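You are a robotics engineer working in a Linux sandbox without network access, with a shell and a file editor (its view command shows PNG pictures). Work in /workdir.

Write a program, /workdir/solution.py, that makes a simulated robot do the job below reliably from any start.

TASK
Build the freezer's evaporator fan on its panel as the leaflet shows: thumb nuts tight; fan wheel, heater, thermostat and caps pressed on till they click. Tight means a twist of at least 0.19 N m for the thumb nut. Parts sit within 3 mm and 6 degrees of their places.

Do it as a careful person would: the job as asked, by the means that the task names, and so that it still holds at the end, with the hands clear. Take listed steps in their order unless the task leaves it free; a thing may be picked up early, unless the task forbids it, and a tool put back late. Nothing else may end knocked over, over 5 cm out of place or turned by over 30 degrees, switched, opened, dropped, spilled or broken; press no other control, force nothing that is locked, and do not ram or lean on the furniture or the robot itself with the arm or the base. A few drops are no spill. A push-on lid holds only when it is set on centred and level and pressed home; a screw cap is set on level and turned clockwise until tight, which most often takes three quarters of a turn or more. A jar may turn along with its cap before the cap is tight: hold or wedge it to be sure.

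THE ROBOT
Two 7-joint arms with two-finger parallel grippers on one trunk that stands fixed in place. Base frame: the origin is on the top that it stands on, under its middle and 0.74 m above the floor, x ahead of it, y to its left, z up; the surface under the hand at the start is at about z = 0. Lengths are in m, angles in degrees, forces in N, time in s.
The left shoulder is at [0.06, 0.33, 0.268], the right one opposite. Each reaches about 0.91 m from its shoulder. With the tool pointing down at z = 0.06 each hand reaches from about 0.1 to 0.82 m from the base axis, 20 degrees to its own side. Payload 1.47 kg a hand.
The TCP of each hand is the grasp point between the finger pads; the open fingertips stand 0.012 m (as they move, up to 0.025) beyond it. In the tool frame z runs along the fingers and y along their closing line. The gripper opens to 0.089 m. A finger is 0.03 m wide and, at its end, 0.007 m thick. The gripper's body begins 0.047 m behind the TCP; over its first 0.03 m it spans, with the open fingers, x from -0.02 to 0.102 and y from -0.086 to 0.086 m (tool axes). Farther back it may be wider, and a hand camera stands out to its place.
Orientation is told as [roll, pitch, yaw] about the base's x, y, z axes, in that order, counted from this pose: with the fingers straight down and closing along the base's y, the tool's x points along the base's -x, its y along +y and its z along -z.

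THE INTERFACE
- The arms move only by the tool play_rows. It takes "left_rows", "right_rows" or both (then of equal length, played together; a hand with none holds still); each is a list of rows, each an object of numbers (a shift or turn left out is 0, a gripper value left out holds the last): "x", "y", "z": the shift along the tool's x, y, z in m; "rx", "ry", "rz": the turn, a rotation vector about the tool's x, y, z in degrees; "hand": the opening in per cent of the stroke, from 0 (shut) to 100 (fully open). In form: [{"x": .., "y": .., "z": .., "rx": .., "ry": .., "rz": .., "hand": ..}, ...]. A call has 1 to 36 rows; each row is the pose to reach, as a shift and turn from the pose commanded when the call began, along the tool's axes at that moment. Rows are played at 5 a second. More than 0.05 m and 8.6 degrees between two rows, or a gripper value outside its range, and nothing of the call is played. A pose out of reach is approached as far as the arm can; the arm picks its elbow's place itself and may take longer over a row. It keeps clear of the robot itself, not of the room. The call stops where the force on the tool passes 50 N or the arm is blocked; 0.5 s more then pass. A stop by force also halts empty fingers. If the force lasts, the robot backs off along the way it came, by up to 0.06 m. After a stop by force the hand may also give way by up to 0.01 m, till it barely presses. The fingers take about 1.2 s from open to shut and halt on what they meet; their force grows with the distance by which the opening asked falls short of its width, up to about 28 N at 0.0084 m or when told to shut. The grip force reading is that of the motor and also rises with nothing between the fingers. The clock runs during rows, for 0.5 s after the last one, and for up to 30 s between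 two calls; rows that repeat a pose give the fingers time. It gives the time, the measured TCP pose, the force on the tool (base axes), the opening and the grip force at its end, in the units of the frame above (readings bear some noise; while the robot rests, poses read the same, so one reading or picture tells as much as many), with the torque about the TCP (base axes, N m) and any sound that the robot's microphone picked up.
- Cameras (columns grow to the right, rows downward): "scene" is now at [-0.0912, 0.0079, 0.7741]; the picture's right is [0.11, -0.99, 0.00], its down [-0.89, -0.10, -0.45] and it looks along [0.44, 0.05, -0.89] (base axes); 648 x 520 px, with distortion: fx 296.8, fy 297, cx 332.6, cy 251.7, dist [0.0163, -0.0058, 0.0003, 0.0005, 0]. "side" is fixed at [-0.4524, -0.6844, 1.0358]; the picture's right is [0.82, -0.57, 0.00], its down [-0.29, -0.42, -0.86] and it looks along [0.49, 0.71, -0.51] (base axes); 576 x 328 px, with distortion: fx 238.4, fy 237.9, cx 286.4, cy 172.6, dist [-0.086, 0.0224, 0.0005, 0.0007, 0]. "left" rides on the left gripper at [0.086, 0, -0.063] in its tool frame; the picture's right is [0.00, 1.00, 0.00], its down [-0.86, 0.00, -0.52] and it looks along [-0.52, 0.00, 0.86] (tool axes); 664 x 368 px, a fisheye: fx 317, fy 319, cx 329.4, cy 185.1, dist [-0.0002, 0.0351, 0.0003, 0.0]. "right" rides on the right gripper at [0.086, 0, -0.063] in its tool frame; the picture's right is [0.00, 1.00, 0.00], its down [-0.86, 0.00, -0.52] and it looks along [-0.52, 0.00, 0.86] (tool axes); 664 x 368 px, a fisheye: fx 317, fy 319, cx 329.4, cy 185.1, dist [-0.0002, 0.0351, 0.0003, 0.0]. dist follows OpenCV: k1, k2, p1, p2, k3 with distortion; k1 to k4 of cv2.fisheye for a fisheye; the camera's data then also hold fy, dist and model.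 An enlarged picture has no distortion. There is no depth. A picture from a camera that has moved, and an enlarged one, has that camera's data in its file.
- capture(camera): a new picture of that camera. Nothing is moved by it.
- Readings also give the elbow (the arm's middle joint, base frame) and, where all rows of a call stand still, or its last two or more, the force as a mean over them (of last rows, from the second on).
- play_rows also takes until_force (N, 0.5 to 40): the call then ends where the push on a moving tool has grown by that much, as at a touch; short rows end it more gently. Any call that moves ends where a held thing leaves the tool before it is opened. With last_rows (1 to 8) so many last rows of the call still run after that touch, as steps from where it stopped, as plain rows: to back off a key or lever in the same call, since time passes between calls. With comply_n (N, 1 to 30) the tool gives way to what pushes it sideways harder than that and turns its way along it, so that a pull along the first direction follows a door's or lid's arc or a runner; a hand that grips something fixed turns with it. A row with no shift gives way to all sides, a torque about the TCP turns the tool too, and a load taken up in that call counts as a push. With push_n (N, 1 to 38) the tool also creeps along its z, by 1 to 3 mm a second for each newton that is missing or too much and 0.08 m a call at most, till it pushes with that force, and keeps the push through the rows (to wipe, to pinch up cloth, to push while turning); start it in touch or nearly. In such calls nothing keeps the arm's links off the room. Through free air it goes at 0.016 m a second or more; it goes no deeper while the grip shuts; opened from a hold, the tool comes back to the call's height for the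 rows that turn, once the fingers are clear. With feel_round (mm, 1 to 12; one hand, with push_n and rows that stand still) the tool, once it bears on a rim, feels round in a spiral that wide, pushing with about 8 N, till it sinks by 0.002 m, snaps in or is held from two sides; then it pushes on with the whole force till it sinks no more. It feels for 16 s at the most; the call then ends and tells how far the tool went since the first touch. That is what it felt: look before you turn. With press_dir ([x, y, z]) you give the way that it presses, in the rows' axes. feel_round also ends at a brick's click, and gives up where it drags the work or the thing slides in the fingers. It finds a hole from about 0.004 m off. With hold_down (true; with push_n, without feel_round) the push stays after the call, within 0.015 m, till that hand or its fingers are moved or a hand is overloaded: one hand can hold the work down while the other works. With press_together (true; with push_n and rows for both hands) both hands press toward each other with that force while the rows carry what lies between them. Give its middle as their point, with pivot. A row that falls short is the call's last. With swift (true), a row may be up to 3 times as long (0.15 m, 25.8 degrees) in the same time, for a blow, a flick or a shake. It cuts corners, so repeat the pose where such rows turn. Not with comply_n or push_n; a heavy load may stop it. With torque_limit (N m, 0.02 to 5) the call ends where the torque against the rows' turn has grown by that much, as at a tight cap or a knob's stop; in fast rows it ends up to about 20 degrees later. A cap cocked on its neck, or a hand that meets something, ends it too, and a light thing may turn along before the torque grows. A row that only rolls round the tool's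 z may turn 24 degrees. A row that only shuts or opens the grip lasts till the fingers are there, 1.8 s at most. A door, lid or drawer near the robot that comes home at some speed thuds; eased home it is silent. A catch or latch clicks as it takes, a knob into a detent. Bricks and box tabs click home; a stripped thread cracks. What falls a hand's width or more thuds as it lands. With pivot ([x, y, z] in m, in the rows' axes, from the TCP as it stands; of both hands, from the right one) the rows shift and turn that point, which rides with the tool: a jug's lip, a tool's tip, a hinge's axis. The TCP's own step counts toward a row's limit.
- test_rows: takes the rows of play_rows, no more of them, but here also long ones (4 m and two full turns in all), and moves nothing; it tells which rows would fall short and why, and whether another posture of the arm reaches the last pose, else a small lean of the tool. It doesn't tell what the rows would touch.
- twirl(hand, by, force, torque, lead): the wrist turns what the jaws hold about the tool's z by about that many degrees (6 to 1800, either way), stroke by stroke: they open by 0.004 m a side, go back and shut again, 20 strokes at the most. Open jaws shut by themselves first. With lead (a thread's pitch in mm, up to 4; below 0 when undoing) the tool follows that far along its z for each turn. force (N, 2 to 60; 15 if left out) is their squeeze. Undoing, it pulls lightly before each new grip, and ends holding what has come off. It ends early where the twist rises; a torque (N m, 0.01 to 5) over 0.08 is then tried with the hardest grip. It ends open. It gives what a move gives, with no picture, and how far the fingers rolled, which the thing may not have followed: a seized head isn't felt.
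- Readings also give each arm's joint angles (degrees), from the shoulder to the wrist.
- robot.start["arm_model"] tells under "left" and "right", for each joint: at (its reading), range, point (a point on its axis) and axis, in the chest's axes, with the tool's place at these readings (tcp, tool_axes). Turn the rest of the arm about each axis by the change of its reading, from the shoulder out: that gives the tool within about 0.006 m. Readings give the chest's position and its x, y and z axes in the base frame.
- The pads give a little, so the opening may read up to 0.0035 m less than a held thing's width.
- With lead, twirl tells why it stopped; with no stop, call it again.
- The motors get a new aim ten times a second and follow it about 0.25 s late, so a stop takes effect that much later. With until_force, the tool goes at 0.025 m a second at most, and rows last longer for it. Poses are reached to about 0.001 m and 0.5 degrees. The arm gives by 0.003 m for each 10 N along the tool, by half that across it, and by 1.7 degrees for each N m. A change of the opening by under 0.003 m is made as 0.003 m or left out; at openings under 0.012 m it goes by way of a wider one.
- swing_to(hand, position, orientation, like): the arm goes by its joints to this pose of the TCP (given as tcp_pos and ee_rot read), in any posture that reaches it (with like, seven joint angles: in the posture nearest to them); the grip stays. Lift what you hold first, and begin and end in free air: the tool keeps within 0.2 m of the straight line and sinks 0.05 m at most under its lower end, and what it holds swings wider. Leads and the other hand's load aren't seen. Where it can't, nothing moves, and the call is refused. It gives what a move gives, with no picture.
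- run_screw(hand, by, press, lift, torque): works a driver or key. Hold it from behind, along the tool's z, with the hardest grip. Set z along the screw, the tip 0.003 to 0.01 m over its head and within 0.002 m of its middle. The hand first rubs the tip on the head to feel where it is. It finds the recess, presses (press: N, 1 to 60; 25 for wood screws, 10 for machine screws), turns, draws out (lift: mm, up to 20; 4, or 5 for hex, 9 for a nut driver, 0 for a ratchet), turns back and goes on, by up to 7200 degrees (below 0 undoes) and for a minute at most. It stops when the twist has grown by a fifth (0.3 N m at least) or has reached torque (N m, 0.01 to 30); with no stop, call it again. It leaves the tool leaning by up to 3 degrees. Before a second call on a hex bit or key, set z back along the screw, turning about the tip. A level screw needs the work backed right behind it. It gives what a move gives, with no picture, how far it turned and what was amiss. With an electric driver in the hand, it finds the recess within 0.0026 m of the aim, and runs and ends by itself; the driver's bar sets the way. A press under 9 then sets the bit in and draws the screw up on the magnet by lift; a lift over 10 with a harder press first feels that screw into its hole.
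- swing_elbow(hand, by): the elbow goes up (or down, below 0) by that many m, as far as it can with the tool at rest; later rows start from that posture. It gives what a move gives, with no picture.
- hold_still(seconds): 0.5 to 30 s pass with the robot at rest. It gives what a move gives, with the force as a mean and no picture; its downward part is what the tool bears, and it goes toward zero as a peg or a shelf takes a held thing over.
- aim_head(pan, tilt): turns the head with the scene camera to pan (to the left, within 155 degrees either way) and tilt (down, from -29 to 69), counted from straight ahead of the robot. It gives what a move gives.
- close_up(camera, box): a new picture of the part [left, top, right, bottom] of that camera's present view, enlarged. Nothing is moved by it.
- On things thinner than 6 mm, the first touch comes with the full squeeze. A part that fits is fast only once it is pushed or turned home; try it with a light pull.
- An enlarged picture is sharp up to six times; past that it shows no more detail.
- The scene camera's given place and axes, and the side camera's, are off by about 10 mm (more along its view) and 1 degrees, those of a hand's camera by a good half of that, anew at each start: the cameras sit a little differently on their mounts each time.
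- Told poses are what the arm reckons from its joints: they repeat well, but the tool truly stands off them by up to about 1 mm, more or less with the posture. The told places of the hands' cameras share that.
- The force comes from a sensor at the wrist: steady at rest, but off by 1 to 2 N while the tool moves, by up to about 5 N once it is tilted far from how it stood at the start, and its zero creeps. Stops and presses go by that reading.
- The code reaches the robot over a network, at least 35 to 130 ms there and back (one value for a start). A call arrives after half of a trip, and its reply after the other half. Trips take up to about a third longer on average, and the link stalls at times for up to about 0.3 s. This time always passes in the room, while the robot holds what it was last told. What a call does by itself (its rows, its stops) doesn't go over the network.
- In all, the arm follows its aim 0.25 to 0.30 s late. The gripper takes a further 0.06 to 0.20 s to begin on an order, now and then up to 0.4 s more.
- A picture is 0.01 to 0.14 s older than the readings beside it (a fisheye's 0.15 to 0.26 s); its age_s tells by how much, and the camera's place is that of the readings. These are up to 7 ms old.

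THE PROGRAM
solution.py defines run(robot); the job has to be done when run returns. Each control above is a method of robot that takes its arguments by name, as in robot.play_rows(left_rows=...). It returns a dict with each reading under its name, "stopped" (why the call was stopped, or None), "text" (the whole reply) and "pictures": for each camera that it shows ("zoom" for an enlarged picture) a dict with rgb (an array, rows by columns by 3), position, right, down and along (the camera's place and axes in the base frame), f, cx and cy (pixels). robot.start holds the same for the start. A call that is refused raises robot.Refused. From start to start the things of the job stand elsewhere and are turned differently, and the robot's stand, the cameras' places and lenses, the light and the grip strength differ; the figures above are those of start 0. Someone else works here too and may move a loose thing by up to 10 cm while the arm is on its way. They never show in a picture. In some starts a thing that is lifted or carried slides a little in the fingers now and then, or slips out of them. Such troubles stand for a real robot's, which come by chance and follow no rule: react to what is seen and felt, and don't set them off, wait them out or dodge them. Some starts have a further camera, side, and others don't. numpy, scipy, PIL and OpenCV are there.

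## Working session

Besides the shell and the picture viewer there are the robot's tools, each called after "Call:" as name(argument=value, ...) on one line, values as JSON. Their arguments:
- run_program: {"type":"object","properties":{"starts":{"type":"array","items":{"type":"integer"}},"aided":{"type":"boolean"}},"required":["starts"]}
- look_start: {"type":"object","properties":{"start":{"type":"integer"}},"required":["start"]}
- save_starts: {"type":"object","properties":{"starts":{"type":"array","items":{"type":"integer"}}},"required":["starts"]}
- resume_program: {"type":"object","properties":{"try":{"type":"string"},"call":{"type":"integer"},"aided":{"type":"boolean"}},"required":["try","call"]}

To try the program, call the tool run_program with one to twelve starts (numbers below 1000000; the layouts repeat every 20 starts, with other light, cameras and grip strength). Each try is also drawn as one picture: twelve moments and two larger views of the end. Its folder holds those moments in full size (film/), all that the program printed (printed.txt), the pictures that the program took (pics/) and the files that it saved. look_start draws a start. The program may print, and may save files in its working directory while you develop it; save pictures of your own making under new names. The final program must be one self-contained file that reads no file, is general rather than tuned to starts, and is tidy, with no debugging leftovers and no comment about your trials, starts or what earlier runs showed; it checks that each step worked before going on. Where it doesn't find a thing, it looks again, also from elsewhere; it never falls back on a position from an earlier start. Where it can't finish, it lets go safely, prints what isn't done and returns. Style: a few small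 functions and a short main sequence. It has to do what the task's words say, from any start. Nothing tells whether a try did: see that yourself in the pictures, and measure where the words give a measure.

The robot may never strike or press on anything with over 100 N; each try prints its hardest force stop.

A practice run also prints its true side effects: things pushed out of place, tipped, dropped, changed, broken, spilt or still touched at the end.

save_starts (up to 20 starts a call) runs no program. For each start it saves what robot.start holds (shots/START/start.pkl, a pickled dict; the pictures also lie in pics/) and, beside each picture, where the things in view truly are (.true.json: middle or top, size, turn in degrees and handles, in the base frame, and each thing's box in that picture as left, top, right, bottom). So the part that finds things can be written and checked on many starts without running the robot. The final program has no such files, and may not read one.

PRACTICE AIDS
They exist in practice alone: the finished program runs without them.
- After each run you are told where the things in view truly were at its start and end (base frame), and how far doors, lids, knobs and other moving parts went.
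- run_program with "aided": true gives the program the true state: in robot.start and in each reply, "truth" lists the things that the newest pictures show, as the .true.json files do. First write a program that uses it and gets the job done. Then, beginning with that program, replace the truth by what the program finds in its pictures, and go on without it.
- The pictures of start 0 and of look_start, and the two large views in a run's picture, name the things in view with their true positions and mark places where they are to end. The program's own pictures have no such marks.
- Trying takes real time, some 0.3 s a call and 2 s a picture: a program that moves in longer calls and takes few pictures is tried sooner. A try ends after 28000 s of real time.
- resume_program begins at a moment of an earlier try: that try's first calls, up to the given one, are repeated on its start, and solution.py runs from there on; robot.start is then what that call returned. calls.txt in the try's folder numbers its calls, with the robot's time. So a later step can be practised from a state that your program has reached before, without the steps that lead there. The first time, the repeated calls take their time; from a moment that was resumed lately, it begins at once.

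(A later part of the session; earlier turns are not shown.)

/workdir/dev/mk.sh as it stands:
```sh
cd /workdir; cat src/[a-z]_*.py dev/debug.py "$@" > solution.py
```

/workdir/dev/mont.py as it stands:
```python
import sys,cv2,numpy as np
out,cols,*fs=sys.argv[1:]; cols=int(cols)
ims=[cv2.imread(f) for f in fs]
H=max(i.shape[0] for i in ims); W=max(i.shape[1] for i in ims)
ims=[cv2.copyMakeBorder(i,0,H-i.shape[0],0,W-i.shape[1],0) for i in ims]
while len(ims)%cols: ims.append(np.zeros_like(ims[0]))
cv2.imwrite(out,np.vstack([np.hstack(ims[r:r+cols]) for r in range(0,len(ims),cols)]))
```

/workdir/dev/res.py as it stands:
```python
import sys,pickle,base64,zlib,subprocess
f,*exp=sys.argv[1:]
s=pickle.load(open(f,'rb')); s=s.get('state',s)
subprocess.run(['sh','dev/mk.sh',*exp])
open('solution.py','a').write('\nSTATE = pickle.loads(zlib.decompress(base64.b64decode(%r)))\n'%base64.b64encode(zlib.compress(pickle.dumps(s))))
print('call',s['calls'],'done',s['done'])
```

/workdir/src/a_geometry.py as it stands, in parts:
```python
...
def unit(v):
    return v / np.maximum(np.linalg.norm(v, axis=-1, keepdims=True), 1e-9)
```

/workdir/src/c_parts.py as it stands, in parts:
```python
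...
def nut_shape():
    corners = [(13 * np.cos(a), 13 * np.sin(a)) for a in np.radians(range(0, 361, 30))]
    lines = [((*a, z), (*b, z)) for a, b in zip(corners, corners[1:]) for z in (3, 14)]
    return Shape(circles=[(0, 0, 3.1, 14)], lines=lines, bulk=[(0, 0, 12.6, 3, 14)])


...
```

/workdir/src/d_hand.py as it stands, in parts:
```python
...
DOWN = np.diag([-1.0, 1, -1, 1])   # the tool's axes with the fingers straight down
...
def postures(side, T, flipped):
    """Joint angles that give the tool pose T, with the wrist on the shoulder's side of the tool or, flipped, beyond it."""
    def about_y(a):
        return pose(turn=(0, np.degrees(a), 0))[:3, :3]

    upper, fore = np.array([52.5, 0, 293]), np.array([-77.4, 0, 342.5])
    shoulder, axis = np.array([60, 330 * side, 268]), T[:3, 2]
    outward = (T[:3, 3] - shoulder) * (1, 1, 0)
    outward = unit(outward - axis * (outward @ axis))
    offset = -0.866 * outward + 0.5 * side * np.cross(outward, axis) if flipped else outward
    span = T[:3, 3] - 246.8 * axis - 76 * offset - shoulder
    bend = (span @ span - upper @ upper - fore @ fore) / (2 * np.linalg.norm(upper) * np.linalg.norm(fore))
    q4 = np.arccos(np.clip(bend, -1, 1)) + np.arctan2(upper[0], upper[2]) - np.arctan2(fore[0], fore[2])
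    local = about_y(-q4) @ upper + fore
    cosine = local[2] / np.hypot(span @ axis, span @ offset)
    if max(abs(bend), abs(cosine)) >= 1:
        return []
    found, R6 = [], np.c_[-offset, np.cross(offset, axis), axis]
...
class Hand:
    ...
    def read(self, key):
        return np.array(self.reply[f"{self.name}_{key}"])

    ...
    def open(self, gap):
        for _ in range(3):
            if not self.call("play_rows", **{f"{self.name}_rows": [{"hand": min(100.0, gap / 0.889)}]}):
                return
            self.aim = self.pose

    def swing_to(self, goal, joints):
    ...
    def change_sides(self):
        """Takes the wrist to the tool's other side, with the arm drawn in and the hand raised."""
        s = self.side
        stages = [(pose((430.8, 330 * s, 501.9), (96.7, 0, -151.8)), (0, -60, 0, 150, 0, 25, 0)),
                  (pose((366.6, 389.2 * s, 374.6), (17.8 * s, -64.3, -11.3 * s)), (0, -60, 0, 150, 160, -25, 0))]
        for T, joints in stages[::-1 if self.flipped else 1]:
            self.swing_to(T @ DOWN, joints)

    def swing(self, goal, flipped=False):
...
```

```bash
cd /workdir; ls runs/016_start3 runs/016_start3/pics | head -80; ls viz | tail -30; ls shots/3 shots/3/pics; cat dev/fitpanel.py; cat dev/kin.py
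```

```text
runs/016_start3:
calls.txt
film
film.png
log.txt
pics
printed.txt
s_6.pkl
s_6p.pkl
s_6t.pkl
s_7.pkl
s_7t.pkl
solution.py
v0204.jpg
v0204.pkl
v0207.jpg
v0207.pkl
v0210.jpg
v0210.pkl
v0215.jpg
v0215.pkl
v0216.jpg
v0216.pkl
v0218.jpg
v0218.pkl
v0219.jpg
v0219.pkl
v0221.jpg
v0221.pkl
v0222.jpg
v0222.pkl
v0226.jpg
v0226.pkl
v0227.jpg
v0227.pkl
v0230.jpg
v0230.pkl
v0231.jpg
v0231.pkl
v0234.jpg
v0234.pkl
v0235.jpg
v0235.pkl
v0238.jpg
v0238.pkl
v0239.jpg
v0239.pkl
v0242.jpg
v0242.pkl
v0243.jpg
v0243.pkl
v0246.jpg
v0246.pkl
v0247.jpg
v0247.pkl
v0251.jpg
v0251.pkl
v0254.jpg
v0254.pkl
v0257.jpg
v0257.pkl

runs/016_start3/pics:
239_zoom.json
239_zoom.png
242_zoom.json
242_zoom.png
245_zoom.json
245_zoom.png
251_zoom.json
251_zoom.png
252_zoom.json
252_zoom.png
254_zoom.json
254_zoom.png
255_zoom.json
255_zoom.png
257_zoom.json
257_zoom.png
258_zoom.json
a.png
b.png
leaf0.png
leaf1.png
m0.png
m1.png
shots/3:
pics
start.pkl

shots/3/pics:
000_left.json
000_left.png
000_left.true.json
000_right.json
000_right.png
000_right.true.json
000_scene.json
000_scene.png
000_scene.true.json
000_side.json
000_side.png
000_side.true.json
exec(open('/workdir/dev/lib.py').read())
from scipy.optimize import least_squares
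th=dict(L=144.3,L0=144.3,W=94.3,H=10,cx=-55,px=64,pr=7.4,pr1=6,psh=116,pin=3,pin1=142,tipr=1.7,tip=145,sx=46,sr=3,s1=86.5,s2=88,sr2=1.85,ri=12.7,ro=15.5,rz=15,
 kx=116.4,ky=30,ki=10.3,ko=14.5,kz=19,rx=25.2,ry0=30,ry1=46,rz1=24.3,hx=71.7,hw=7,hy0=76,hy1=79,hz=27.7,H2=9.9,cw=10.5,cy0=60,cy1=69,cz=17,gx=30.5,gy0=31,gy1=45,gz=38,ct=30)
def model(t):
    g=type('g',(),t); pil=[(g.cx+a*g.px,b*g.px) for a in(-1,1) for b in(-1,1)]; st=[(g.cx+a*g.sx,0) for a in(-1,1)]
    lines=[]
    for a in(-1,1):
        x=g.cx+a*g.gx; lines+=[((x,g.gy0,g.H),(x,g.gy0,g.gz)),((x,g.gy1,g.H),(x,g.gy1,g.gz)),((x,g.gy0,g.gz),(x,g.gy1,g.gz)),((x,g.gy0,g.H),(x,g.gy1,g.H))]
        for b in(-1,1):
            x=g.hx+a*g.cw; y0,y1=b*g.cy0,b*g.cy1; lines+=[((x,y0,g.cz),(x,y0,g.ct)),((x,y1,g.cz),(x,y1,g.ct)),((x,y0,g.ct),(x,y1,g.ct))]
    return Shape(cylinders=[(*p,g.pr,g.H,g.psh,g.pr1) for p in pil]+[(*p,g.pin,g.psh,g.pin1) for p in pil]+[(*p,g.sr,g.H,g.s1) for p in st]+[(g.cx,0,g.ro,g.H,g.rz),(g.kx,g.ky,g.ko,g.H,g.kz)],
      boxes=[(-g.L0,g.L,-g.W,g.W,0,g.H2),(g.cx-g.rx,g.cx+g.rx,g.ry0,g.ry1,g.H,g.rz1),(g.hx-g.hw,g.hx+g.hw,g.hy0,g.hy1,g.H,g.hz),(g.hx-g.hw,g.hx+g.hw,-g.hy1,-g.hy0,g.H,g.hz),
       (g.hx-g.cw,g.hx+g.cw,g.cy0,g.cy1,g.H,g.cz),(g.hx-g.cw,g.hx+g.cw,-g.cy1,-g.cy0,g.H,g.cz)],lines=lines,
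      circles=[(g.cx,0,g.ri,g.rz),(g.kx,g.ky,g.ki,g.kz)]+[(*p,g.tipr,g.tip) for p in pil]+[(*p,g.sr2,g.s2) for p in st],
      bulk=[(g.cx+25.5,g.cx+30.5,31,45,10,33),(g.cx-30.5,g.cx-25.5,31,45,10,33)])
def fing(s,h):
    g=s[h+'_finger_gap']*500; return [(Shape(bulk=[(-17,17,g-1,g+10,-60,27 if g<30 else 14),(-17,17,-g-10,1-g,-60,27 if g<30 else 14),(-17,17,g,g+30,-60,-5),(-17,17,-g-30,-g,-60,-5)]),toolpose(s,h))]
def calib(tolds,Ts):
    def res(v):
        X=pose(v[:3],v[3:6]); P=upright(v[6],v[7],0,v[8])
        return np.concatenate([as_vector(inverse(P@pose((-30,0,60)))@C@X@inverse(C)@T@pose((-30,0,60)))/[.4,.4,.4,.1,.1,.1] for C,T in zip(tolds,Ts)])
    r=least_squares(res,np.r_[np.zeros(6),Ts[0][:2,3],yaw_of(Ts[0])],loss='soft_l1'); print('X',r.x); print(res(r.x).reshape(-1,6)*[.4,.4,.4,.1,.1,.1]); return pose(r.x[:3],r.x[3:6]),upright(*r.x[6:8],0,r.x[8])
if __name__=='__main__':
    files=[f'runs/005_start3/c{i}.pkl' for i in range(11)]+[f'runs/004_start3/{n}.pkl' for n in 'p0_z0 p1_z0 p2_z0 p3_z0'.split()]
    D=[pickle.load(open(f,'rb')) for f in files]
    _,Ts=pickle.load(open('dev/th.pkl','rb')); Ts=Ts[:12]+[Ts[14]]+Ts[17:]
    X,P=calib([told(p) for p,s in D],Ts)
    files+=[f'runs/006_start3/{n}.pkl' for n in 'clip1 clip2 clip3 clipb0 clipb1 clipb2 ring0 ring1 ring2 ring3 m0'.split()]
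    D=[pickle.load(open(f,'rb')) for f in files]
    V=[View(p,told(p)@X,fing(s,'right')) for p,s in D]
    free=[k for k in th if k not in('cx','px','tip','H2')]
    th,Ts=refine(model,th,free,V,[P]*len(V),[.7,.7,.7,.1,.1,.1],reaches=(2,2,1.5,1.5,1,1,.7,.5,.4,.3,.3),stepmm=1)
    X,P=calib([told(p) for p,s in D[:15]],[told(p)@inverse(v.camera)@T for (p,s),v,T in zip(D[:15],V,Ts)])
    pickle.dump((th,X,P),open('dev/th2.pkl','wb'))
    mont('viz/a.png',[draw(V[i],[(model(th),Ts[i])],1,step=.7) for i in (15,17,18,22,23,25)],3)
    for k in range(11):
        p,s=pickle.load(open(f'runs/006_start3/m{k}.pkl','rb')); v=View(p,told(p)@X,fing(s,'right'))
        f=fit([v],model(th),P,[2,2,2,.3,.3,.3],1.5); tip=moved(inverse(s['aim']@np.array([[0, -0.8562, -0.5166, 86], [1, 0, 0, 0], [0, -0.5166, 0.8562, -64], [0, 0, 0, 1]])),s['aim'][:3,3])
        true=P@inverse(f.pose)@told(p)
        print(k,'vision-aim',moved(true,tip)-s['aim'][:3,3],'cam-aim',moved(told(p),tip)-s['aim'][:3,3],'tcp-aim',toolpose(s,'right')[:3,3]-s['aim'][:3,3],as_vector(inverse(P)@f.pose)[3:],round(f.share,2))
import numpy as np
from scipy.spatial.transform import Rotation as Rot
R0 = np.diag([-1.0, 1.0, -1.0])
def rpy(r): return Rot.from_euler('xyz', r, degrees=True).as_matrix() @ R0
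PTS = np.array([[0,0,0],[0,0,0],[0,0,.293],[.0525,0,.293],[-.0249,0,.6355],[-.0249,0,.6355],[-.1009,0,.7325],[-.1009,0,.8823]])
LO = np.array([-175,-116,-175,-3,-175,-95,-175.]); HI = np.array([175,118,175,181,175,178,175.])
SH = {'left': np.array([.06,.33,.268]), 'right': np.array([.06,-.33,.268])}
SG = {'left': np.array([-1,1,-1,1,-1,1,-1.]), 'right': np.ones(7)}
def rz(a): c,s=np.cos(a),np.sin(a); return np.array([[c,-s,0],[s,c,0],[0,0,1]])
def ry(a): c,s=np.cos(a),np.sin(a); return np.array([[c,0,s],[0,1,0],[-s,0,c]])
def fk(h,q):
    q=np.radians(np.array(q)*SG[h]); R=np.eye(3); p=SH[h].copy(); P=[p]; Rs=[]
    for j in range(7):
        R=R@(rz(q[j]) if j%2==0 else ry(q[j])); p=p+R@(PTS[j+1]-PTS[j]); P.append(p); Rs.append(R)
    return np.array(P), R@np.diag([-1.,-1,1]), Rs
def ik(h,p,R,phis):
    a=R[:,2]; out=[]
    rad=p-SH[h]; rad[2]=0; e1=rad-a*(rad@a); e1/=np.linalg.norm(e1); e2=np.cross(e1,a)
    L1,L2=np.hypot(.0525,.293),np.hypot(.0774,.3425); o1,o2=np.arctan2(.0525,.293),np.arctan2(.0774,.3425)
    for phi in phis:
        u=np.cos(phi)*e1+np.sin(phi)*e2; W=p-.2468*a-.076*u-SH[h]; d=np.linalg.norm(W); w=W/d
        c=(d*d-L1*L1-L2*L2)/(2*L1*L2)
        if abs(c)>=1: continue
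        q4=np.arccos(c)+o1+o2
        v=ry(-q4)@np.array([.0525,0,.293])+np.array([-.0774,0,.3425])
        m=np.hypot(w@a,w@u)
        if abs(v[2]/d)>=m: continue
        for s in (1,-1):
            t=np.arctan2(w@u,w@a)+s*np.arccos(v[2]/d/m); f=np.cos(t)*a+np.sin(t)*u
            n=(W-v[2]*f)/v[0]; R4=np.c_[n,np.cross(f,n),f]; R3=R4@ry(-q4)
            R6=np.c_[-u,np.cross(a,-u),a]; M=R4.T@R6
            q5=np.arctan2(-M[0,1],M[1,1]); q6=np.arctan2(-M[2,0],M[2,2])
            M=R6.T@R@np.diag([-1.,-1,1]); q7=np.arctan2(M[1,0],M[0,0])
            for s2 in (1,-1):
                q2=s2*np.arccos(np.clip(R3[2,2],-1,1)); q1=np.arctan2(s2*R3[1,2],s2*R3[0,2]); q3=np.arctan2(s2*R3[2,1],-s2*R3[2,0])
                q=np.degrees([q1,q2,q3,q4,q5,q6,q7])*SG[h]
                if np.all(q>LO) and np.all(q<HI): out.append((np.degrees(phi),q))
    return out
if __name__=='__main__':
    np.set_printoptions(precision=3,suppress=True,linewidth=200)
    P,R,_=fk('left',[79.7,-47.6,-47.3,131.4,-33.4,86.0,-134.0]); print(P,R)
    for phi,q in ik('left',P[-1],R,np.radians(np.arange(-180,180,15))): print(phi.round(),q.round(),fk('left',q)[0][-1])
    for t in ([.184,-.296,.03],[.184,-.296,.2],[.22,-.214,.03]):
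        print(t)
        for phi,q in ik('right',np.array(t),rpy([0,0,180]),np.radians(np.arange(-180,180,15))): print(phi.round(),q.round(),fk('right',q)[0][3])
```

```bash
cd /workdir; cat runs/016_start3/log.txt | cut -c1-220 | tail -60
```

```text
[218 330s]    fit thumb nut 0.82/311 [288.76 133.25 117.62   0.34   0.04   2.25] d [-0.42  0.78  0.67  0.15  0.42 29.56]
[219 330s]    fit PANEL_DETAILS 0.81/561 [291.82  86.08   0.4    0.23  -0.17 -87.2 ] d [-0.27  0.04 -0.21 -0.02 -0.01 -0.05]
[220 333s] play_rows left  [288.8 132.7 121.5] [-0.4, 0.2, -86.4] F [-0.3, -0.3, -0.5] gap 25.6 
[221 333s]    fit thumb nut 0.85/310 [289.08 131.15  93.48  -0.47  -0.6  -25.89] d [ 0.04 -0.82 -0.62 -0.52 -0.21  1.06]
[222 333s]    fit PANEL_DETAILS 0.80/331 [291.56  85.27   0.9    0.11  -0.18 -86.97] d [-0.26 -0.81  0.5  -0.08  0.07  0.23]
[223 336s] play_rows left {'until_force': 6} [289.  132.7 119.2] [-0.6, 0.7, -87.3] F [-0.7, -0.1, 0.3] gap 25.6 
[224 338s] play_rows left {'until_force': 6} [289.  132.6 115.7] [-0.8, 0.7, -87.3] F [-0.3, 0.0, 0.4] gap 25.6  stopped in row 8 (left hand): TOUCH
[224 338s] height 86.87889001265422 77.0 [ 0.14  0.17  9.88 -0.14  0.1   0.18]
[225 381s] twirl left {'by': 720, 'force': 15, 'torque': 0.3, 'lead': 1.5} [289.  130.7 114.1] [0.5, -0.6, 92.2] F [-0.4, -0.1, 0.0] gap 38.4  fingers rolled: 720.0 strokes: 5
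[226 381s]    fit PANEL_DETAILS 0.72/289 [291.28  85.01   1.6   -0.07  -0.31 -87.01] d [-0.28 -0.26  0.7  -0.21  0.02 -0.04]
[227 381s]    fit thumb nut 0.89/277 [288.54 133.02  81.58   0.35  -0.18 -26.72] d [-0.12  1.74  3.18  0.54 -0.09  0.29]
[228 384s] play_rows left  [288.7 131.2 109.5] [-0.5, 0.4, 92.3] F [-0.2, -0.1, 0.1] gap 38.4 
[229 436s] twirl left {'by': 720, 'force': 15, 'torque': 0.3, 'lead': 1.5} [288.7 131.3 107.9] [-0.2, 0.7, 91.9] F [-0.1, 0.0, 0.2] gap 38.4  fingers rolled: 720.0 strokes: 5
[230 436s]    fit PANEL_DETAILS 0.70/281 [291.35  85.06   1.76  -0.11  -0.41 -87.11] d [ 0.07  0.04  0.16 -0.08 -0.04 -0.1 ]
[231 436s]    fit thumb nut 0.89/259 [288.68 132.97  79.62   0.26  -0.23 -27.57] d [-0.08  1.53  1.13  0.53 -0.08 -0.46]
[232 439s] play_rows left  [288.8 131.1 107.8] [0.3, 0.2, 91.9] F [0.2, 0.3, -0.1] gap 38.4 
[233 490s] twirl left {'by': 720, 'force': 15, 'torque': 0.3, 'lead': 1.5} [288.8 131.3 107. ] [-0.3, -0.3, 91.8] F [-0.1, 0.0, 0.2] gap 38.4  fingers rolled: 720.0 strokes: 5
[234 490s]    fit PANEL_DETAILS 0.71/278 [291.38  84.94   1.38  -0.03  -0.34 -87.07] d [ 0.03 -0.12 -0.38  0.09  0.    0.04]
[235 490s]    fit thumb nut 0.90/258 [288.65 132.91  77.4    0.31  -0.31   1.96] d [-0.11  1.71 -0.78  0.41 -0.12 29.03]
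[236 493s] play_rows left  [288.8 131.6 106.2] [-0.3, 0.2, 91.8] F [-0.4, 0.1, 0.2] gap 38.4 
[237 528s] twirl left {'by': 720, 'force': 15, 'torque': 0.3, 'lead': 1.5} [289.  131.5 106.4] [0.1, 0.1, -141.2] F [0.1, 0.1, -0.1] gap 38.8  fingers rolled: 205.0 strokes: 4 stopped: the twist at the wrist rose to the 
[238 528s]    fit PANEL_DETAILS 0.65/236 [291.64  85.02   1.23   0.1   -0.23 -87.09] d [ 0.27  0.08 -0.14  0.16 -0.01 -0.02]
[239 528s]    fit thumb nut 0.86/258 [287.91 130.08  77.2   -0.24  -0.26   1.47] d [-1.11 -0.99 -0.97 -0.28  0.03 28.56]
[240 531s] play_rows left  [289.1 131.2 105.2] [0.1, 0.1, -141.2] F [-0.2, 0.0, -0.2] gap 38.8 
[241 544s] twirl left {'by': 720, 'force': 15, 'torque': 0.3, 'lead': 1.5} [288.9 131.2 105. ] [0.1, 0.0, -143.5] F [-0.1, -0.1, 0.3] gap 36.0  fingers rolled: 1.0 strokes: 2 stopped: the twist at the wrist rose to the t
[242 544s]    fit PANEL_DETAILS 0.68/235 [291.72  84.82   1.31   0.09  -0.21 -87.02] d [ 0.08 -0.2   0.08  0.    0.02  0.07]
[243 544s]    fit thumb nut 0.85/258 [287.92 129.93  77.29  -0.21  -0.19  -0.76] d [-1.15 -0.93 -0.95 -0.22  0.08 26.26]
[243 544s] TIGHT True
[244 547s] play_rows left  [288.9 131.2 105. ] [0.1, 0.0, -143.5] F [0.0, -0.1, 0.3] gap 36.0 
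[245 548s] play_rows left  [288.6 131.2 130.2] [0.1, 0.0, -143.5] F [-0.2, -0.4, -0.3] gap 36.0 
[246 548s]    fit PANEL_DETAILS 0.74/277 [291.82  84.9    1.54   0.13  -0.21 -87.03] d [ 0.1   0.08  0.23  0.03 -0.02 -0.01]
[247 548s]    fit thumb nut 0.92/321 [287.71 129.67  77.05  -0.64   0.46 -30.9 ] d [-1.42 -1.24 -1.44 -0.45  0.81 -3.87]
[247 548s] SEATED [-0.71 -1.75 -1.43 -0.79  0.51 -3.87]
[248 551s] play_rows left  [288.8 131.5 245.3] [0.1, 0.1, -143.5] F [0.0, 0.0, -0.2] gap 36.0 
[248 551s] ===== thumb nut
[249 555s] swing_to left  [199.2 416.5 244.6] [-0.1, -0.1, -8.7] F [0.0, -0.4, 0.0] gap 36.0 [ 14 -38 -26 144 164 -72 -10]
[252 556s] play_rows left  [199.3 416.4 244.7] [-0.1, -0.1, -8.8] F [-0.1, -0.4, -0.1] gap 36.0 
[253 558s] play_rows left  [199.1 416.2  71.3] [-0.1, -0.1, -2.2] F [-0.3, -0.2, 0.3] gap 36.0 
[254 558s]    fit thumb nut 0.95/277 [200.39 415.21   2.95  -0.01  -0.11   7.77] d [ 1.27 -0.78 -0.68 -0.   -0.11 -5.1 ]
[255 562s] play_rows left {'until_force': 6} [200.  415.7  30.8] [0.0, 0.0, -7.1] F [-0.3, -0.1, 0.1] gap 36.0 
[256 563s] play_rows left  [200.9 415.7  30.7] [0.0, 0.0, -7.1] F [-0.4, 0.0, 0.1] gap 24.4 
[257 563s]    fit thumb nut 0.86/293 [201.72 415.84   2.73  -0.34  -0.99  38.99] d [ 1.33  0.63 -0.22 -0.3  -0.89 31.22]
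[258 565s] play_rows left  [200.  415.1  51.2] [0.0, 0.0, -7.1] F [-0.1, -0.1, -0.5] gap 24.4 
[259 567s] play_rows left  [199.9 415.2 244.8] [0.2, 0.0, -6.9] F [-0.1, -0.5, -0.4] gap 24.4 
[260 567s] REFUSED swing_to {'hand': 'left', 'position': [0.2936199831233355, 0.03898593718906133, 0.245], 'orientation': [-0.027122564756768105, 0.8252836637078322, -43.11764758197328]} it found no way there; nothing mo
[261 567s] REFUSED swing_to {'hand': 'left', 'position': [0.2937369172613176, 0.03923106070598095, 0.245], 'orientation': [0.05305552842663226, 1.1340271532600277, -133.11583277468316]} it found no way there; nothing mov
[262 567s] REFUSED swing_to {'hand': 'left', 'position': [0.29386510453583425, 0.03886900304526081, 0.245], 'orientation': [-0.33590603874887187, 0.9054316774031176, 46.877244954119256]} it found no way there; nothing mo
[263 567s] REFUSED swing_to {'hand': 'left', 'position': [0.29365499029286907, 0.039174760098250314, 0.245], 'orientation': [0.08415106919415942, 1.0214874545540251, -103.11546987156498]} it found no way there; nothing m
[264 567s] REFUSED swing_to {'hand': 'left', 'position': [0.29361218942779793, 0.03908503866399274, 0.245], 'orientation': [0.05480218048379022, 0.9084801036567597, -73.11618612932742]} it found no way there; nothing mov
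[265 567s] REFUSED swing_to {'hand': 'left', 'position': [0.29398203867381634, 0.03911412656218044, 0.245], 'orientation': [-0.25575556811399014, 1.2141828547944749, 136.87828346175638]} it found no way there; nothing mo
[266 570s] swing_to left  [422.2 406.2 537.5] [89.9, 0.2, -89.8] F [-1.1, 1.1, 0.8] gap 24.4 [ 12 -56 -13 134 155 -11 -77]
[267 570s] REFUSED swing_to {'hand': 'left', 'position': [0.2937369172613176, 0.03923106070598095, 0.245], 'orientation': [0.05305552842663226, 1.1340271532600277, -133.11583277468316]} it found no way there; nothing mov
[268 570s] REFUSED swing_to {'hand': 'left', 'position': [0.422, 0.406, 0.537], 'orientation': [89.99999999999999, 0.0, -89.99999999999999]} it found no way there; nothing moved
[269 570s] REFUSED swing_to {'hand': 'left', 'position': [0.29398203867381634, 0.03911412656218044, 0.245], 'orientation': [-0.25575556811399014, 1.2141828547944749, 136.87828346175638]} it found no way there; nothing mo
[270 570s] REFUSED swing_to {'hand': 'left', 'position': [0.422, 0.406, 0.537], 'orientation': [89.99999999999999, 0.0, -89.99999999999999]} it found no way there; nothing moved
[271 570s] REFUSED swing_to {'hand': 'left', 'position': [0.29386510453583425, 0.03886900304526081, 0.245], 'orientation': [-0.33590603874887187, 0.9054316774031176, 46.877244954119256]} it found no way there; nothing mo
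[272 570s] REFUSED swing_to {'hand': 'left', 'position': [0.422, 0.406, 0.537], 'orientation': [89.99999999999999, 0.0, -89.99999999999999]} it found no way there; nothing moved
[273 570s] REFUSED swing_to {'hand': 'left', 'position': [0.2939898323693539, 0.03901502508724902, 0.245], 'orientation': [-0.33768006655576305, 1.130978513400155, 106.87682894361508]} it found no way there; nothing move
[274 570s] REFUSED swing_to {'hand': 'left', 'position': [0.2939470315042828, 0.03892530365299146, 0.245], 'orientation': [-0.36701514404779817, 1.0179673186171307, 76.87650083489245]} it found no way there; nothing move
[275 570s] REFUSED swing_to {'hand': 'left', 'position': [0.29383601806810955, 0.039238854784809866, 0.245], 'orientation': [-0.03015789863049295, 1.2159430398048598, -163.11731716073456]} it found no way there; nothing 
```

```bash
cd /workdir; python3 dev/mont.py viz/a.png 3 runs/016_start3/v0219.jpg runs/016_start3/v0222.jpg runs/016_start3/v0226.jpg runs/016_start3/v0238.jpg runs/016_start3/v0246.jpg runs/016_start3/v0247.jpg; python3 -c "
import cv2; print(cv2.imread('viz/a.png').shape)"
```

```text
(1328, 1992, 3)
```

View /workdir/viz/a.png

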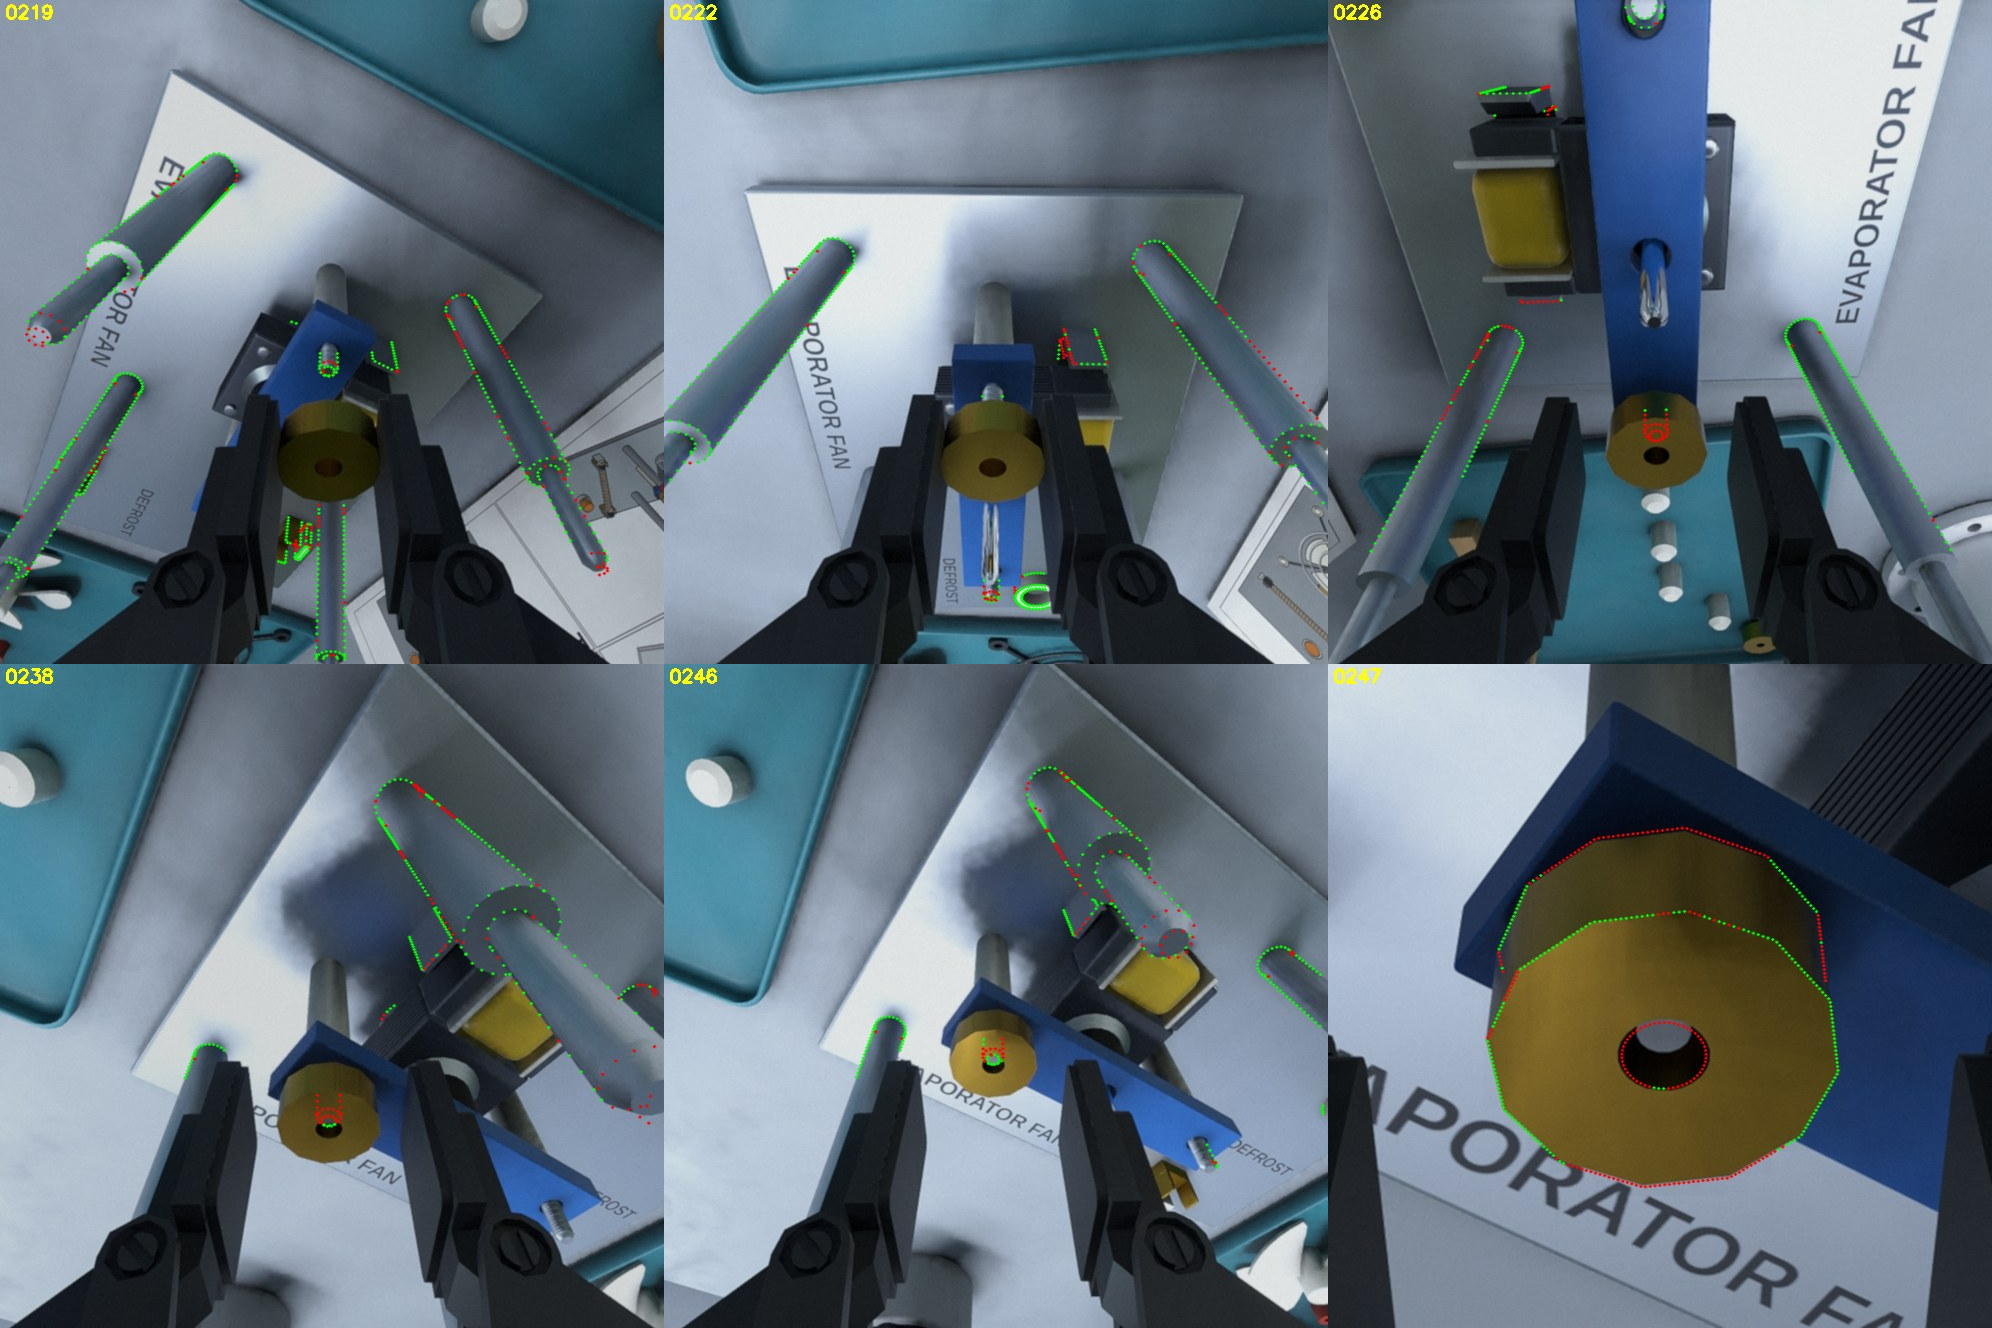

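View /workdir/viz/leaf0.png

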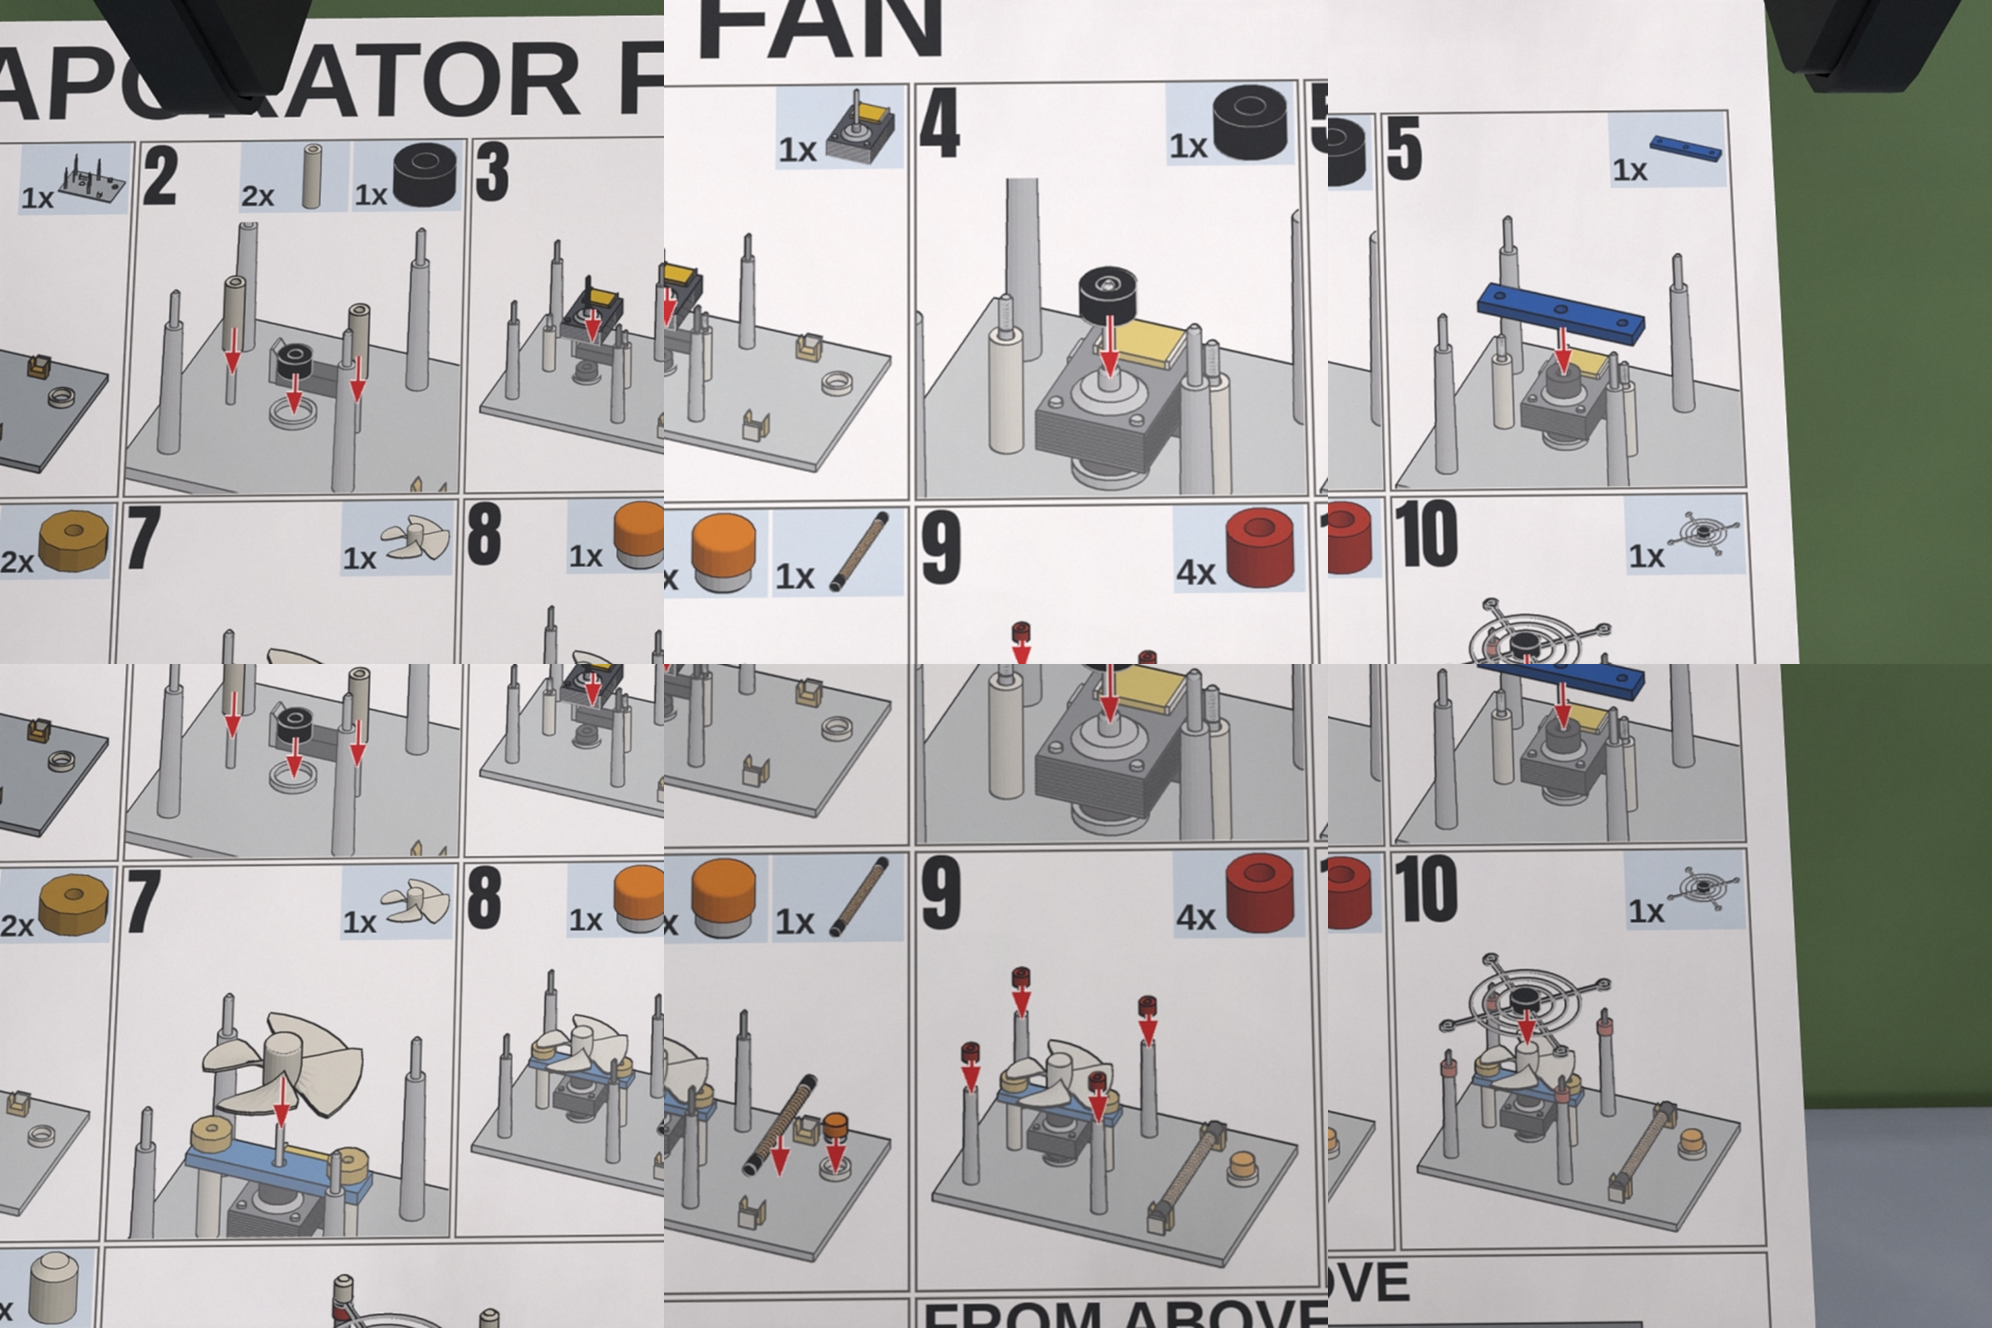

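```bash
cd /workdir; cat dev/e7.py; grep -v "^\[[0-9]* [0-9]*s\] test" runs/017_start3/log.txt | cut -c1-200 | head -90
```

```text
def run(robot):
    robot = Spy(robot); DBG["moves"] = False
    left, right = Hand(robot, "left"), Hand(robot, "right"); bench = Bench()
    def J(h): return np.round(h.read("joint angles")).astype(int)
    def at(h, r, az, z, turn):
        a = az * h.side
        return upright(60 + r * np.cos(np.radians(a)), 330 * h.side + r * np.sin(np.radians(a)), z, a + turn * h.side) @ DOWN
    hover(left, 240, 520, 300, 180); hover(right, 240, -520, 300, 180)
    for h in (left, right):
        for r0, az0, r, az, turn in ((160, 20, 300, -45, 60), (130, -10, 380, -60, 0), (200, 50, 460, -45, 100), (150, -40, 400, -70, 140), (110, 0, 440, -50, -40)):
            g = at(h, r0, az0, 245, 30); ok = h.swing(g, True)
            say(h.name, "PICK", r0, az0, ok, J(h), [h.can_move(at(h, r0, az0, z, 30)) for z in (32,)])
            if ok:
                say("   yaws", [t for t in range(-180, 180, 30) if postures(h.side, at(h, r0, az0, 32, t), True) and "short" not in robot.r.test_rows(**h.rows(at(h, r0, az0, 32, t)))["text"]])
            g = at(h, r, az, 245, turn); ok = h.can_move(g)
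            if ok: h.move(g)
            say("   GLIDE", r, az, ok, J(h), apart(h.pose, g), [np.round(q) for q in postures(h.side, g, True)[:1]], h.can_move(at(h, r, az, 160, turn)), h.can_move(at(h, r, az, 90, turn)))
            if r in (380, 460):
                ok = h.swing(at(h, r, az, 245, 180), False); say("   BACK", ok, J(h))
        hover(h, 240, 520 * h.side, 300, 180); say("PARK", J(h))
[6 14s] left PICK 160 20 True [ 23 -38 -24 144 165 -72  59] [True]
[6 14s]    yaws [30, 60]
[10 18s]    GLIDE 300 -45 True [ 92  -6 -44 119 175 -66  66] 0.5521468485011979 [array([135., -25., -71., 120., 155., -70.,  90.])] True True
[12 20s] left PICK 130 -10 True [ 48 -43 -18 148 167 -74  58] [False]
[12 20s]    yaws []
[15 20s]    GLIDE 380 -60 False [ 48 -43 -18 148 167 -74  58] 313.18931876318663 [array([  2.,  30.,  81., 102., 150., -75.,  30.])] False False
[18 30s]    BACK True [ 58 -18   2 132   0  66   0]
[22 40s] left PICK 200 50 True [  2 -32 -34 138 162 -70  59] [True]
[22 40s]    yaws [-150, -120, -90, -60, -30, 0, 30, 60, 90, 120]
[25 40s]    GLIDE 460 -45 False [  2 -32 -34 138 162 -70  59] 517.1389153105758 [array([  7.,  43.,  69.,  79., 140., -84., 130.])] False False
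[28 50s]    BACK True [ 42  -2   3 117   0  65   0]
[32 60s] left PICK 150 -40 True [ 80 -39 -21 146 166 -72  58] [False]
[32 60s]    yaws [60]
[35 60s]    GLIDE 400 -70 False [ 80 -39 -21 146 166 -72  58] 280.0675520787277 [] False False
[36 60s] left PICK 110 0 False [ 80 -39 -21 146 166 -72  58] [False]
[39 60s]    GLIDE 440 -50 False [ 80 -39 -21 146 166 -72  58] 293.4397766430648 [array([  8.,  39.,  70.,  86., 143., -81., -10.])] False False
[42 70s] PARK [-48 -44   1 142   1  82 -48]
[44 72s] REFUSED swing_to {'hand': 'right', 'position': [0.36660000000000004, -0.3892, 0.37460000000000004], 'orientation': [-40.70090813224556, -58.39916744040191, 36.195885727029356]} it found no wa
[45 72s] right PICK 160 20 False [  0 -60   0 150   0  26   0] [False]
[49 79s]    GLIDE 300 -45 True [  76  -39  -25  145  -16   72 -104] 0.5835183176912037 [array([135., -25., -71., 120., 155., -70.,  90.])] True True
[53 88s] right PICK 130 -10 True [ 48 -43 -18 149 167 -74  58] [False]
[53 88s]    yaws []
[56 88s]    GLIDE 380 -60 False [ 48 -43 -18 149 167 -74  58] 312.7579857727033 [array([  2.,  30.,  81., 102., 150., -75.,  30.])] False False
[59 97s]    BACK True [ 58 -18   2 132   1  65   0]
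[63 106s] right PICK 200 50 True [  2 -32 -34 138 162 -70  59] [True]
[63 106s]    yaws [-150, -120, -90, -60, -30, 0, 30, 60, 90, 120]
[66 106s]    GLIDE 460 -45 False [  2 -32 -34 138 162 -70  59] 517.518382250612 [array([  7.,  43.,  69.,  79., 140., -84., 130.])] False False
[69 117s]    BACK True [ 41  -2   4 117   0  66   0]
[73 127s] right PICK 150 -40 True [ 80 -39 -22 146 166 -72  57] [False]
[73 127s]    yaws [60]
[76 127s]    GLIDE 400 -70 False [ 80 -39 -22 146 166 -72  57] 280.2505866608748 [] False False
[77 127s] right PICK 110 0 False [ 80 -39 -22 146 166 -72  57] [False]
[80 127s]    GLIDE 440 -50 False [ 80 -39 -22 146 166 -72  57] 293.4885444425657 [array([  8.,  39.,  70.,  86., 143., -81., -10.])] False False
[82 132s] REFUSED swing_to {'hand': 'right', 'position': [0.4308, -0.33, 0.5019], 'orientation': [0.020727020555643114, 64.99609612048685, -179.96746264921578]} it found no way there; nothing moved
[85 139s] PARK [-45 -44  -1 142  -1  82 -30]
```

```bash
cd /workdir; python3 - <<'E'
import re
p='src/d_hand.py'; s=open(p).read()
s=s.replace('''    outward = unit(outward - axis * (outward @ axis))
''','''    if flipped and np.linalg.norm(outward) > 300:
        return []
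    outward = unit(outward - axis * (outward @ axis))
''')
s=s.replace('''            self.swing_to(T @ DOWN, joints)
''','''            any(self.swing_to(T @ DOWN, joints) for _ in range(4))
''')
open(p,'w').write(s)
p='src/c_parts.py'; s=open(p).read()
s=s.replace("for z in (3, 14)]","for z in (4, 14)]").replace("circles=[(0, 0, 3.1, 14)], lines=lines, bulk=[(0, 0, 12.6, 3, 14)]","circles=[(0, 0, 3.3, 14)], lines=lines, bulk=[(0, 0, 12.6, 4, 14)]")
open(p,'w').write(s)
E
python3 dev/res.py runs/016_start3/s_7.pkl dev/e5.py; tail -5 runs/016_start3/calls.txt; grep -n "" runs/016_start3/calls.txt | sed -n 245,252p
```

```text
call 248 done 7
256 563.1 s play_rows
257 563.4 s close_up
258 565.1 s play_rows
259 567.0 s play_rows
260 570.3 s swing_to
245:245 548.2 s play_rows
246:246 548.6 s close_up
247:247 549.0 s close_up
248:248 551.1 s play_rows
249:249 554.8 s swing_to
250:250 555.0 s test_rows
251:251 555.4 s close_up
252:252 556.4 s play_rows
```

Call:
resume_program(try="016_start3", call=248)

```text
start 3: the program crashed; ended at 583 s after 66 calls; force stops 0; side effects: fan nut is still touched; picture: runs/018_start3/film.png
truly, at the start (base frame, m): fan panel middle [0.294, 0.031, 0.073], turned -87.0 degrees; motor bush middle [0.312, 0.434, 0.011], turned -81.0 degrees; motor bush middle [0.321, 0.377, 0.011], turned -81.0 degrees; fan motor middle [0.367, 0.298, 0.053], turned -81.0 degrees; long spacer middle [0.371, 0.445, 0.032], turned -81.0 degrees; long spacer middle [0.379, 0.39, 0.032], turned -81.0 degrees; motor strap middle [0.221, 0.301, 0.009], turned -81.0 degrees; fan guard middle [0.376, -0.24, 0.012], turned -90.0 degrees; red grommet middle [0.251, -0.379, 0.01], turned -62.0 degrees; red grommet middle [0.238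, -0.332, 0.01], turned -115.0 degrees; red grommet middle [0.221, -0.298, 0.01], turned -90.0 degrees; red grommet middle [0.184, -0.296, 0.01], turned 157.0 degrees; thumb nut middle [0.255, 0.422, 0.011], turned -81.0 degrees; thumb nut middle [0.2, 0.414, 0.011], turned -81.0 degrees; evaporator fan wheel middle [0.22, -0.214, 0.019], turned -90.0 degrees; push cap middle [0.271, 0.339, 0.014], turned -81.0 degrees
truly, at the end (base frame, m): fan panel middle [0.294, 0.031, 0.073], turned -87.0 degrees; motor bush middle [0.291, 0.086, 0.019], turned 176.0 degrees; motor bush middle [0.291, 0.086, 0.061], turned -169.0 degrees; fan motor middle [0.305, 0.087, 0.063], turned -86.0 degrees; long spacer middle [0.288, 0.133, 0.04], turned -154.0 degrees; long spacer middle [0.294, 0.041, 0.04], turned -79.0 degrees; motor strap middle [0.291, 0.087, 0.073], turned -87.0 degrees; fan guard middle [0.376, -0.24, 0.012], turned -90.0 degrees; red grommet middle [0.251, -0.379, 0.01], turned -62.0 degrees; red grommet middle [0.238, -0.332, 0.01], turned -115.0 degrees; red grommet middle [0.221, -0.298, 0.01], turned -90.0 degrees; red grommet middle [0.184, -0.296, 0.01], turned 157.0 degrees; thumb nut middle [0.288, 0.132, 0.084], turned -30.0 degrees; thumb nut middle [0.384, 0.394, 0.365], turned -83.0 degrees; evaporator fan wheel middle [0.22, -0.214, 0.019], turned -90.0 degrees; push cap middle [0.27, 0.339, 0.014], turned -81.0 degrees
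Traceback (most recent call last):
  File "solution.py", line 1029, in run
    seat = put_on(hand, bench, step)
  File "solution.py", line 867, in put_on
    seat = line_up(hand, bench, step)
  File "solution.py", line 856, in line_up
    seat = seats[arrive(hand, goals, step.part.width + OPENING, obstacles(bench), facing_away)]
                 ~~~~~~^^^^^^^^^^^^^^^^^^^^^^^^^^^^^^^^^^^^^^^^^^^^^^^^^^^^^^^^^^^^^^^^^^^^^^^
  File "solution.py", line 766, in arrive
    raise Trouble("the arm can't get there")
<run_path>.Trouble: the arm can't get there
```

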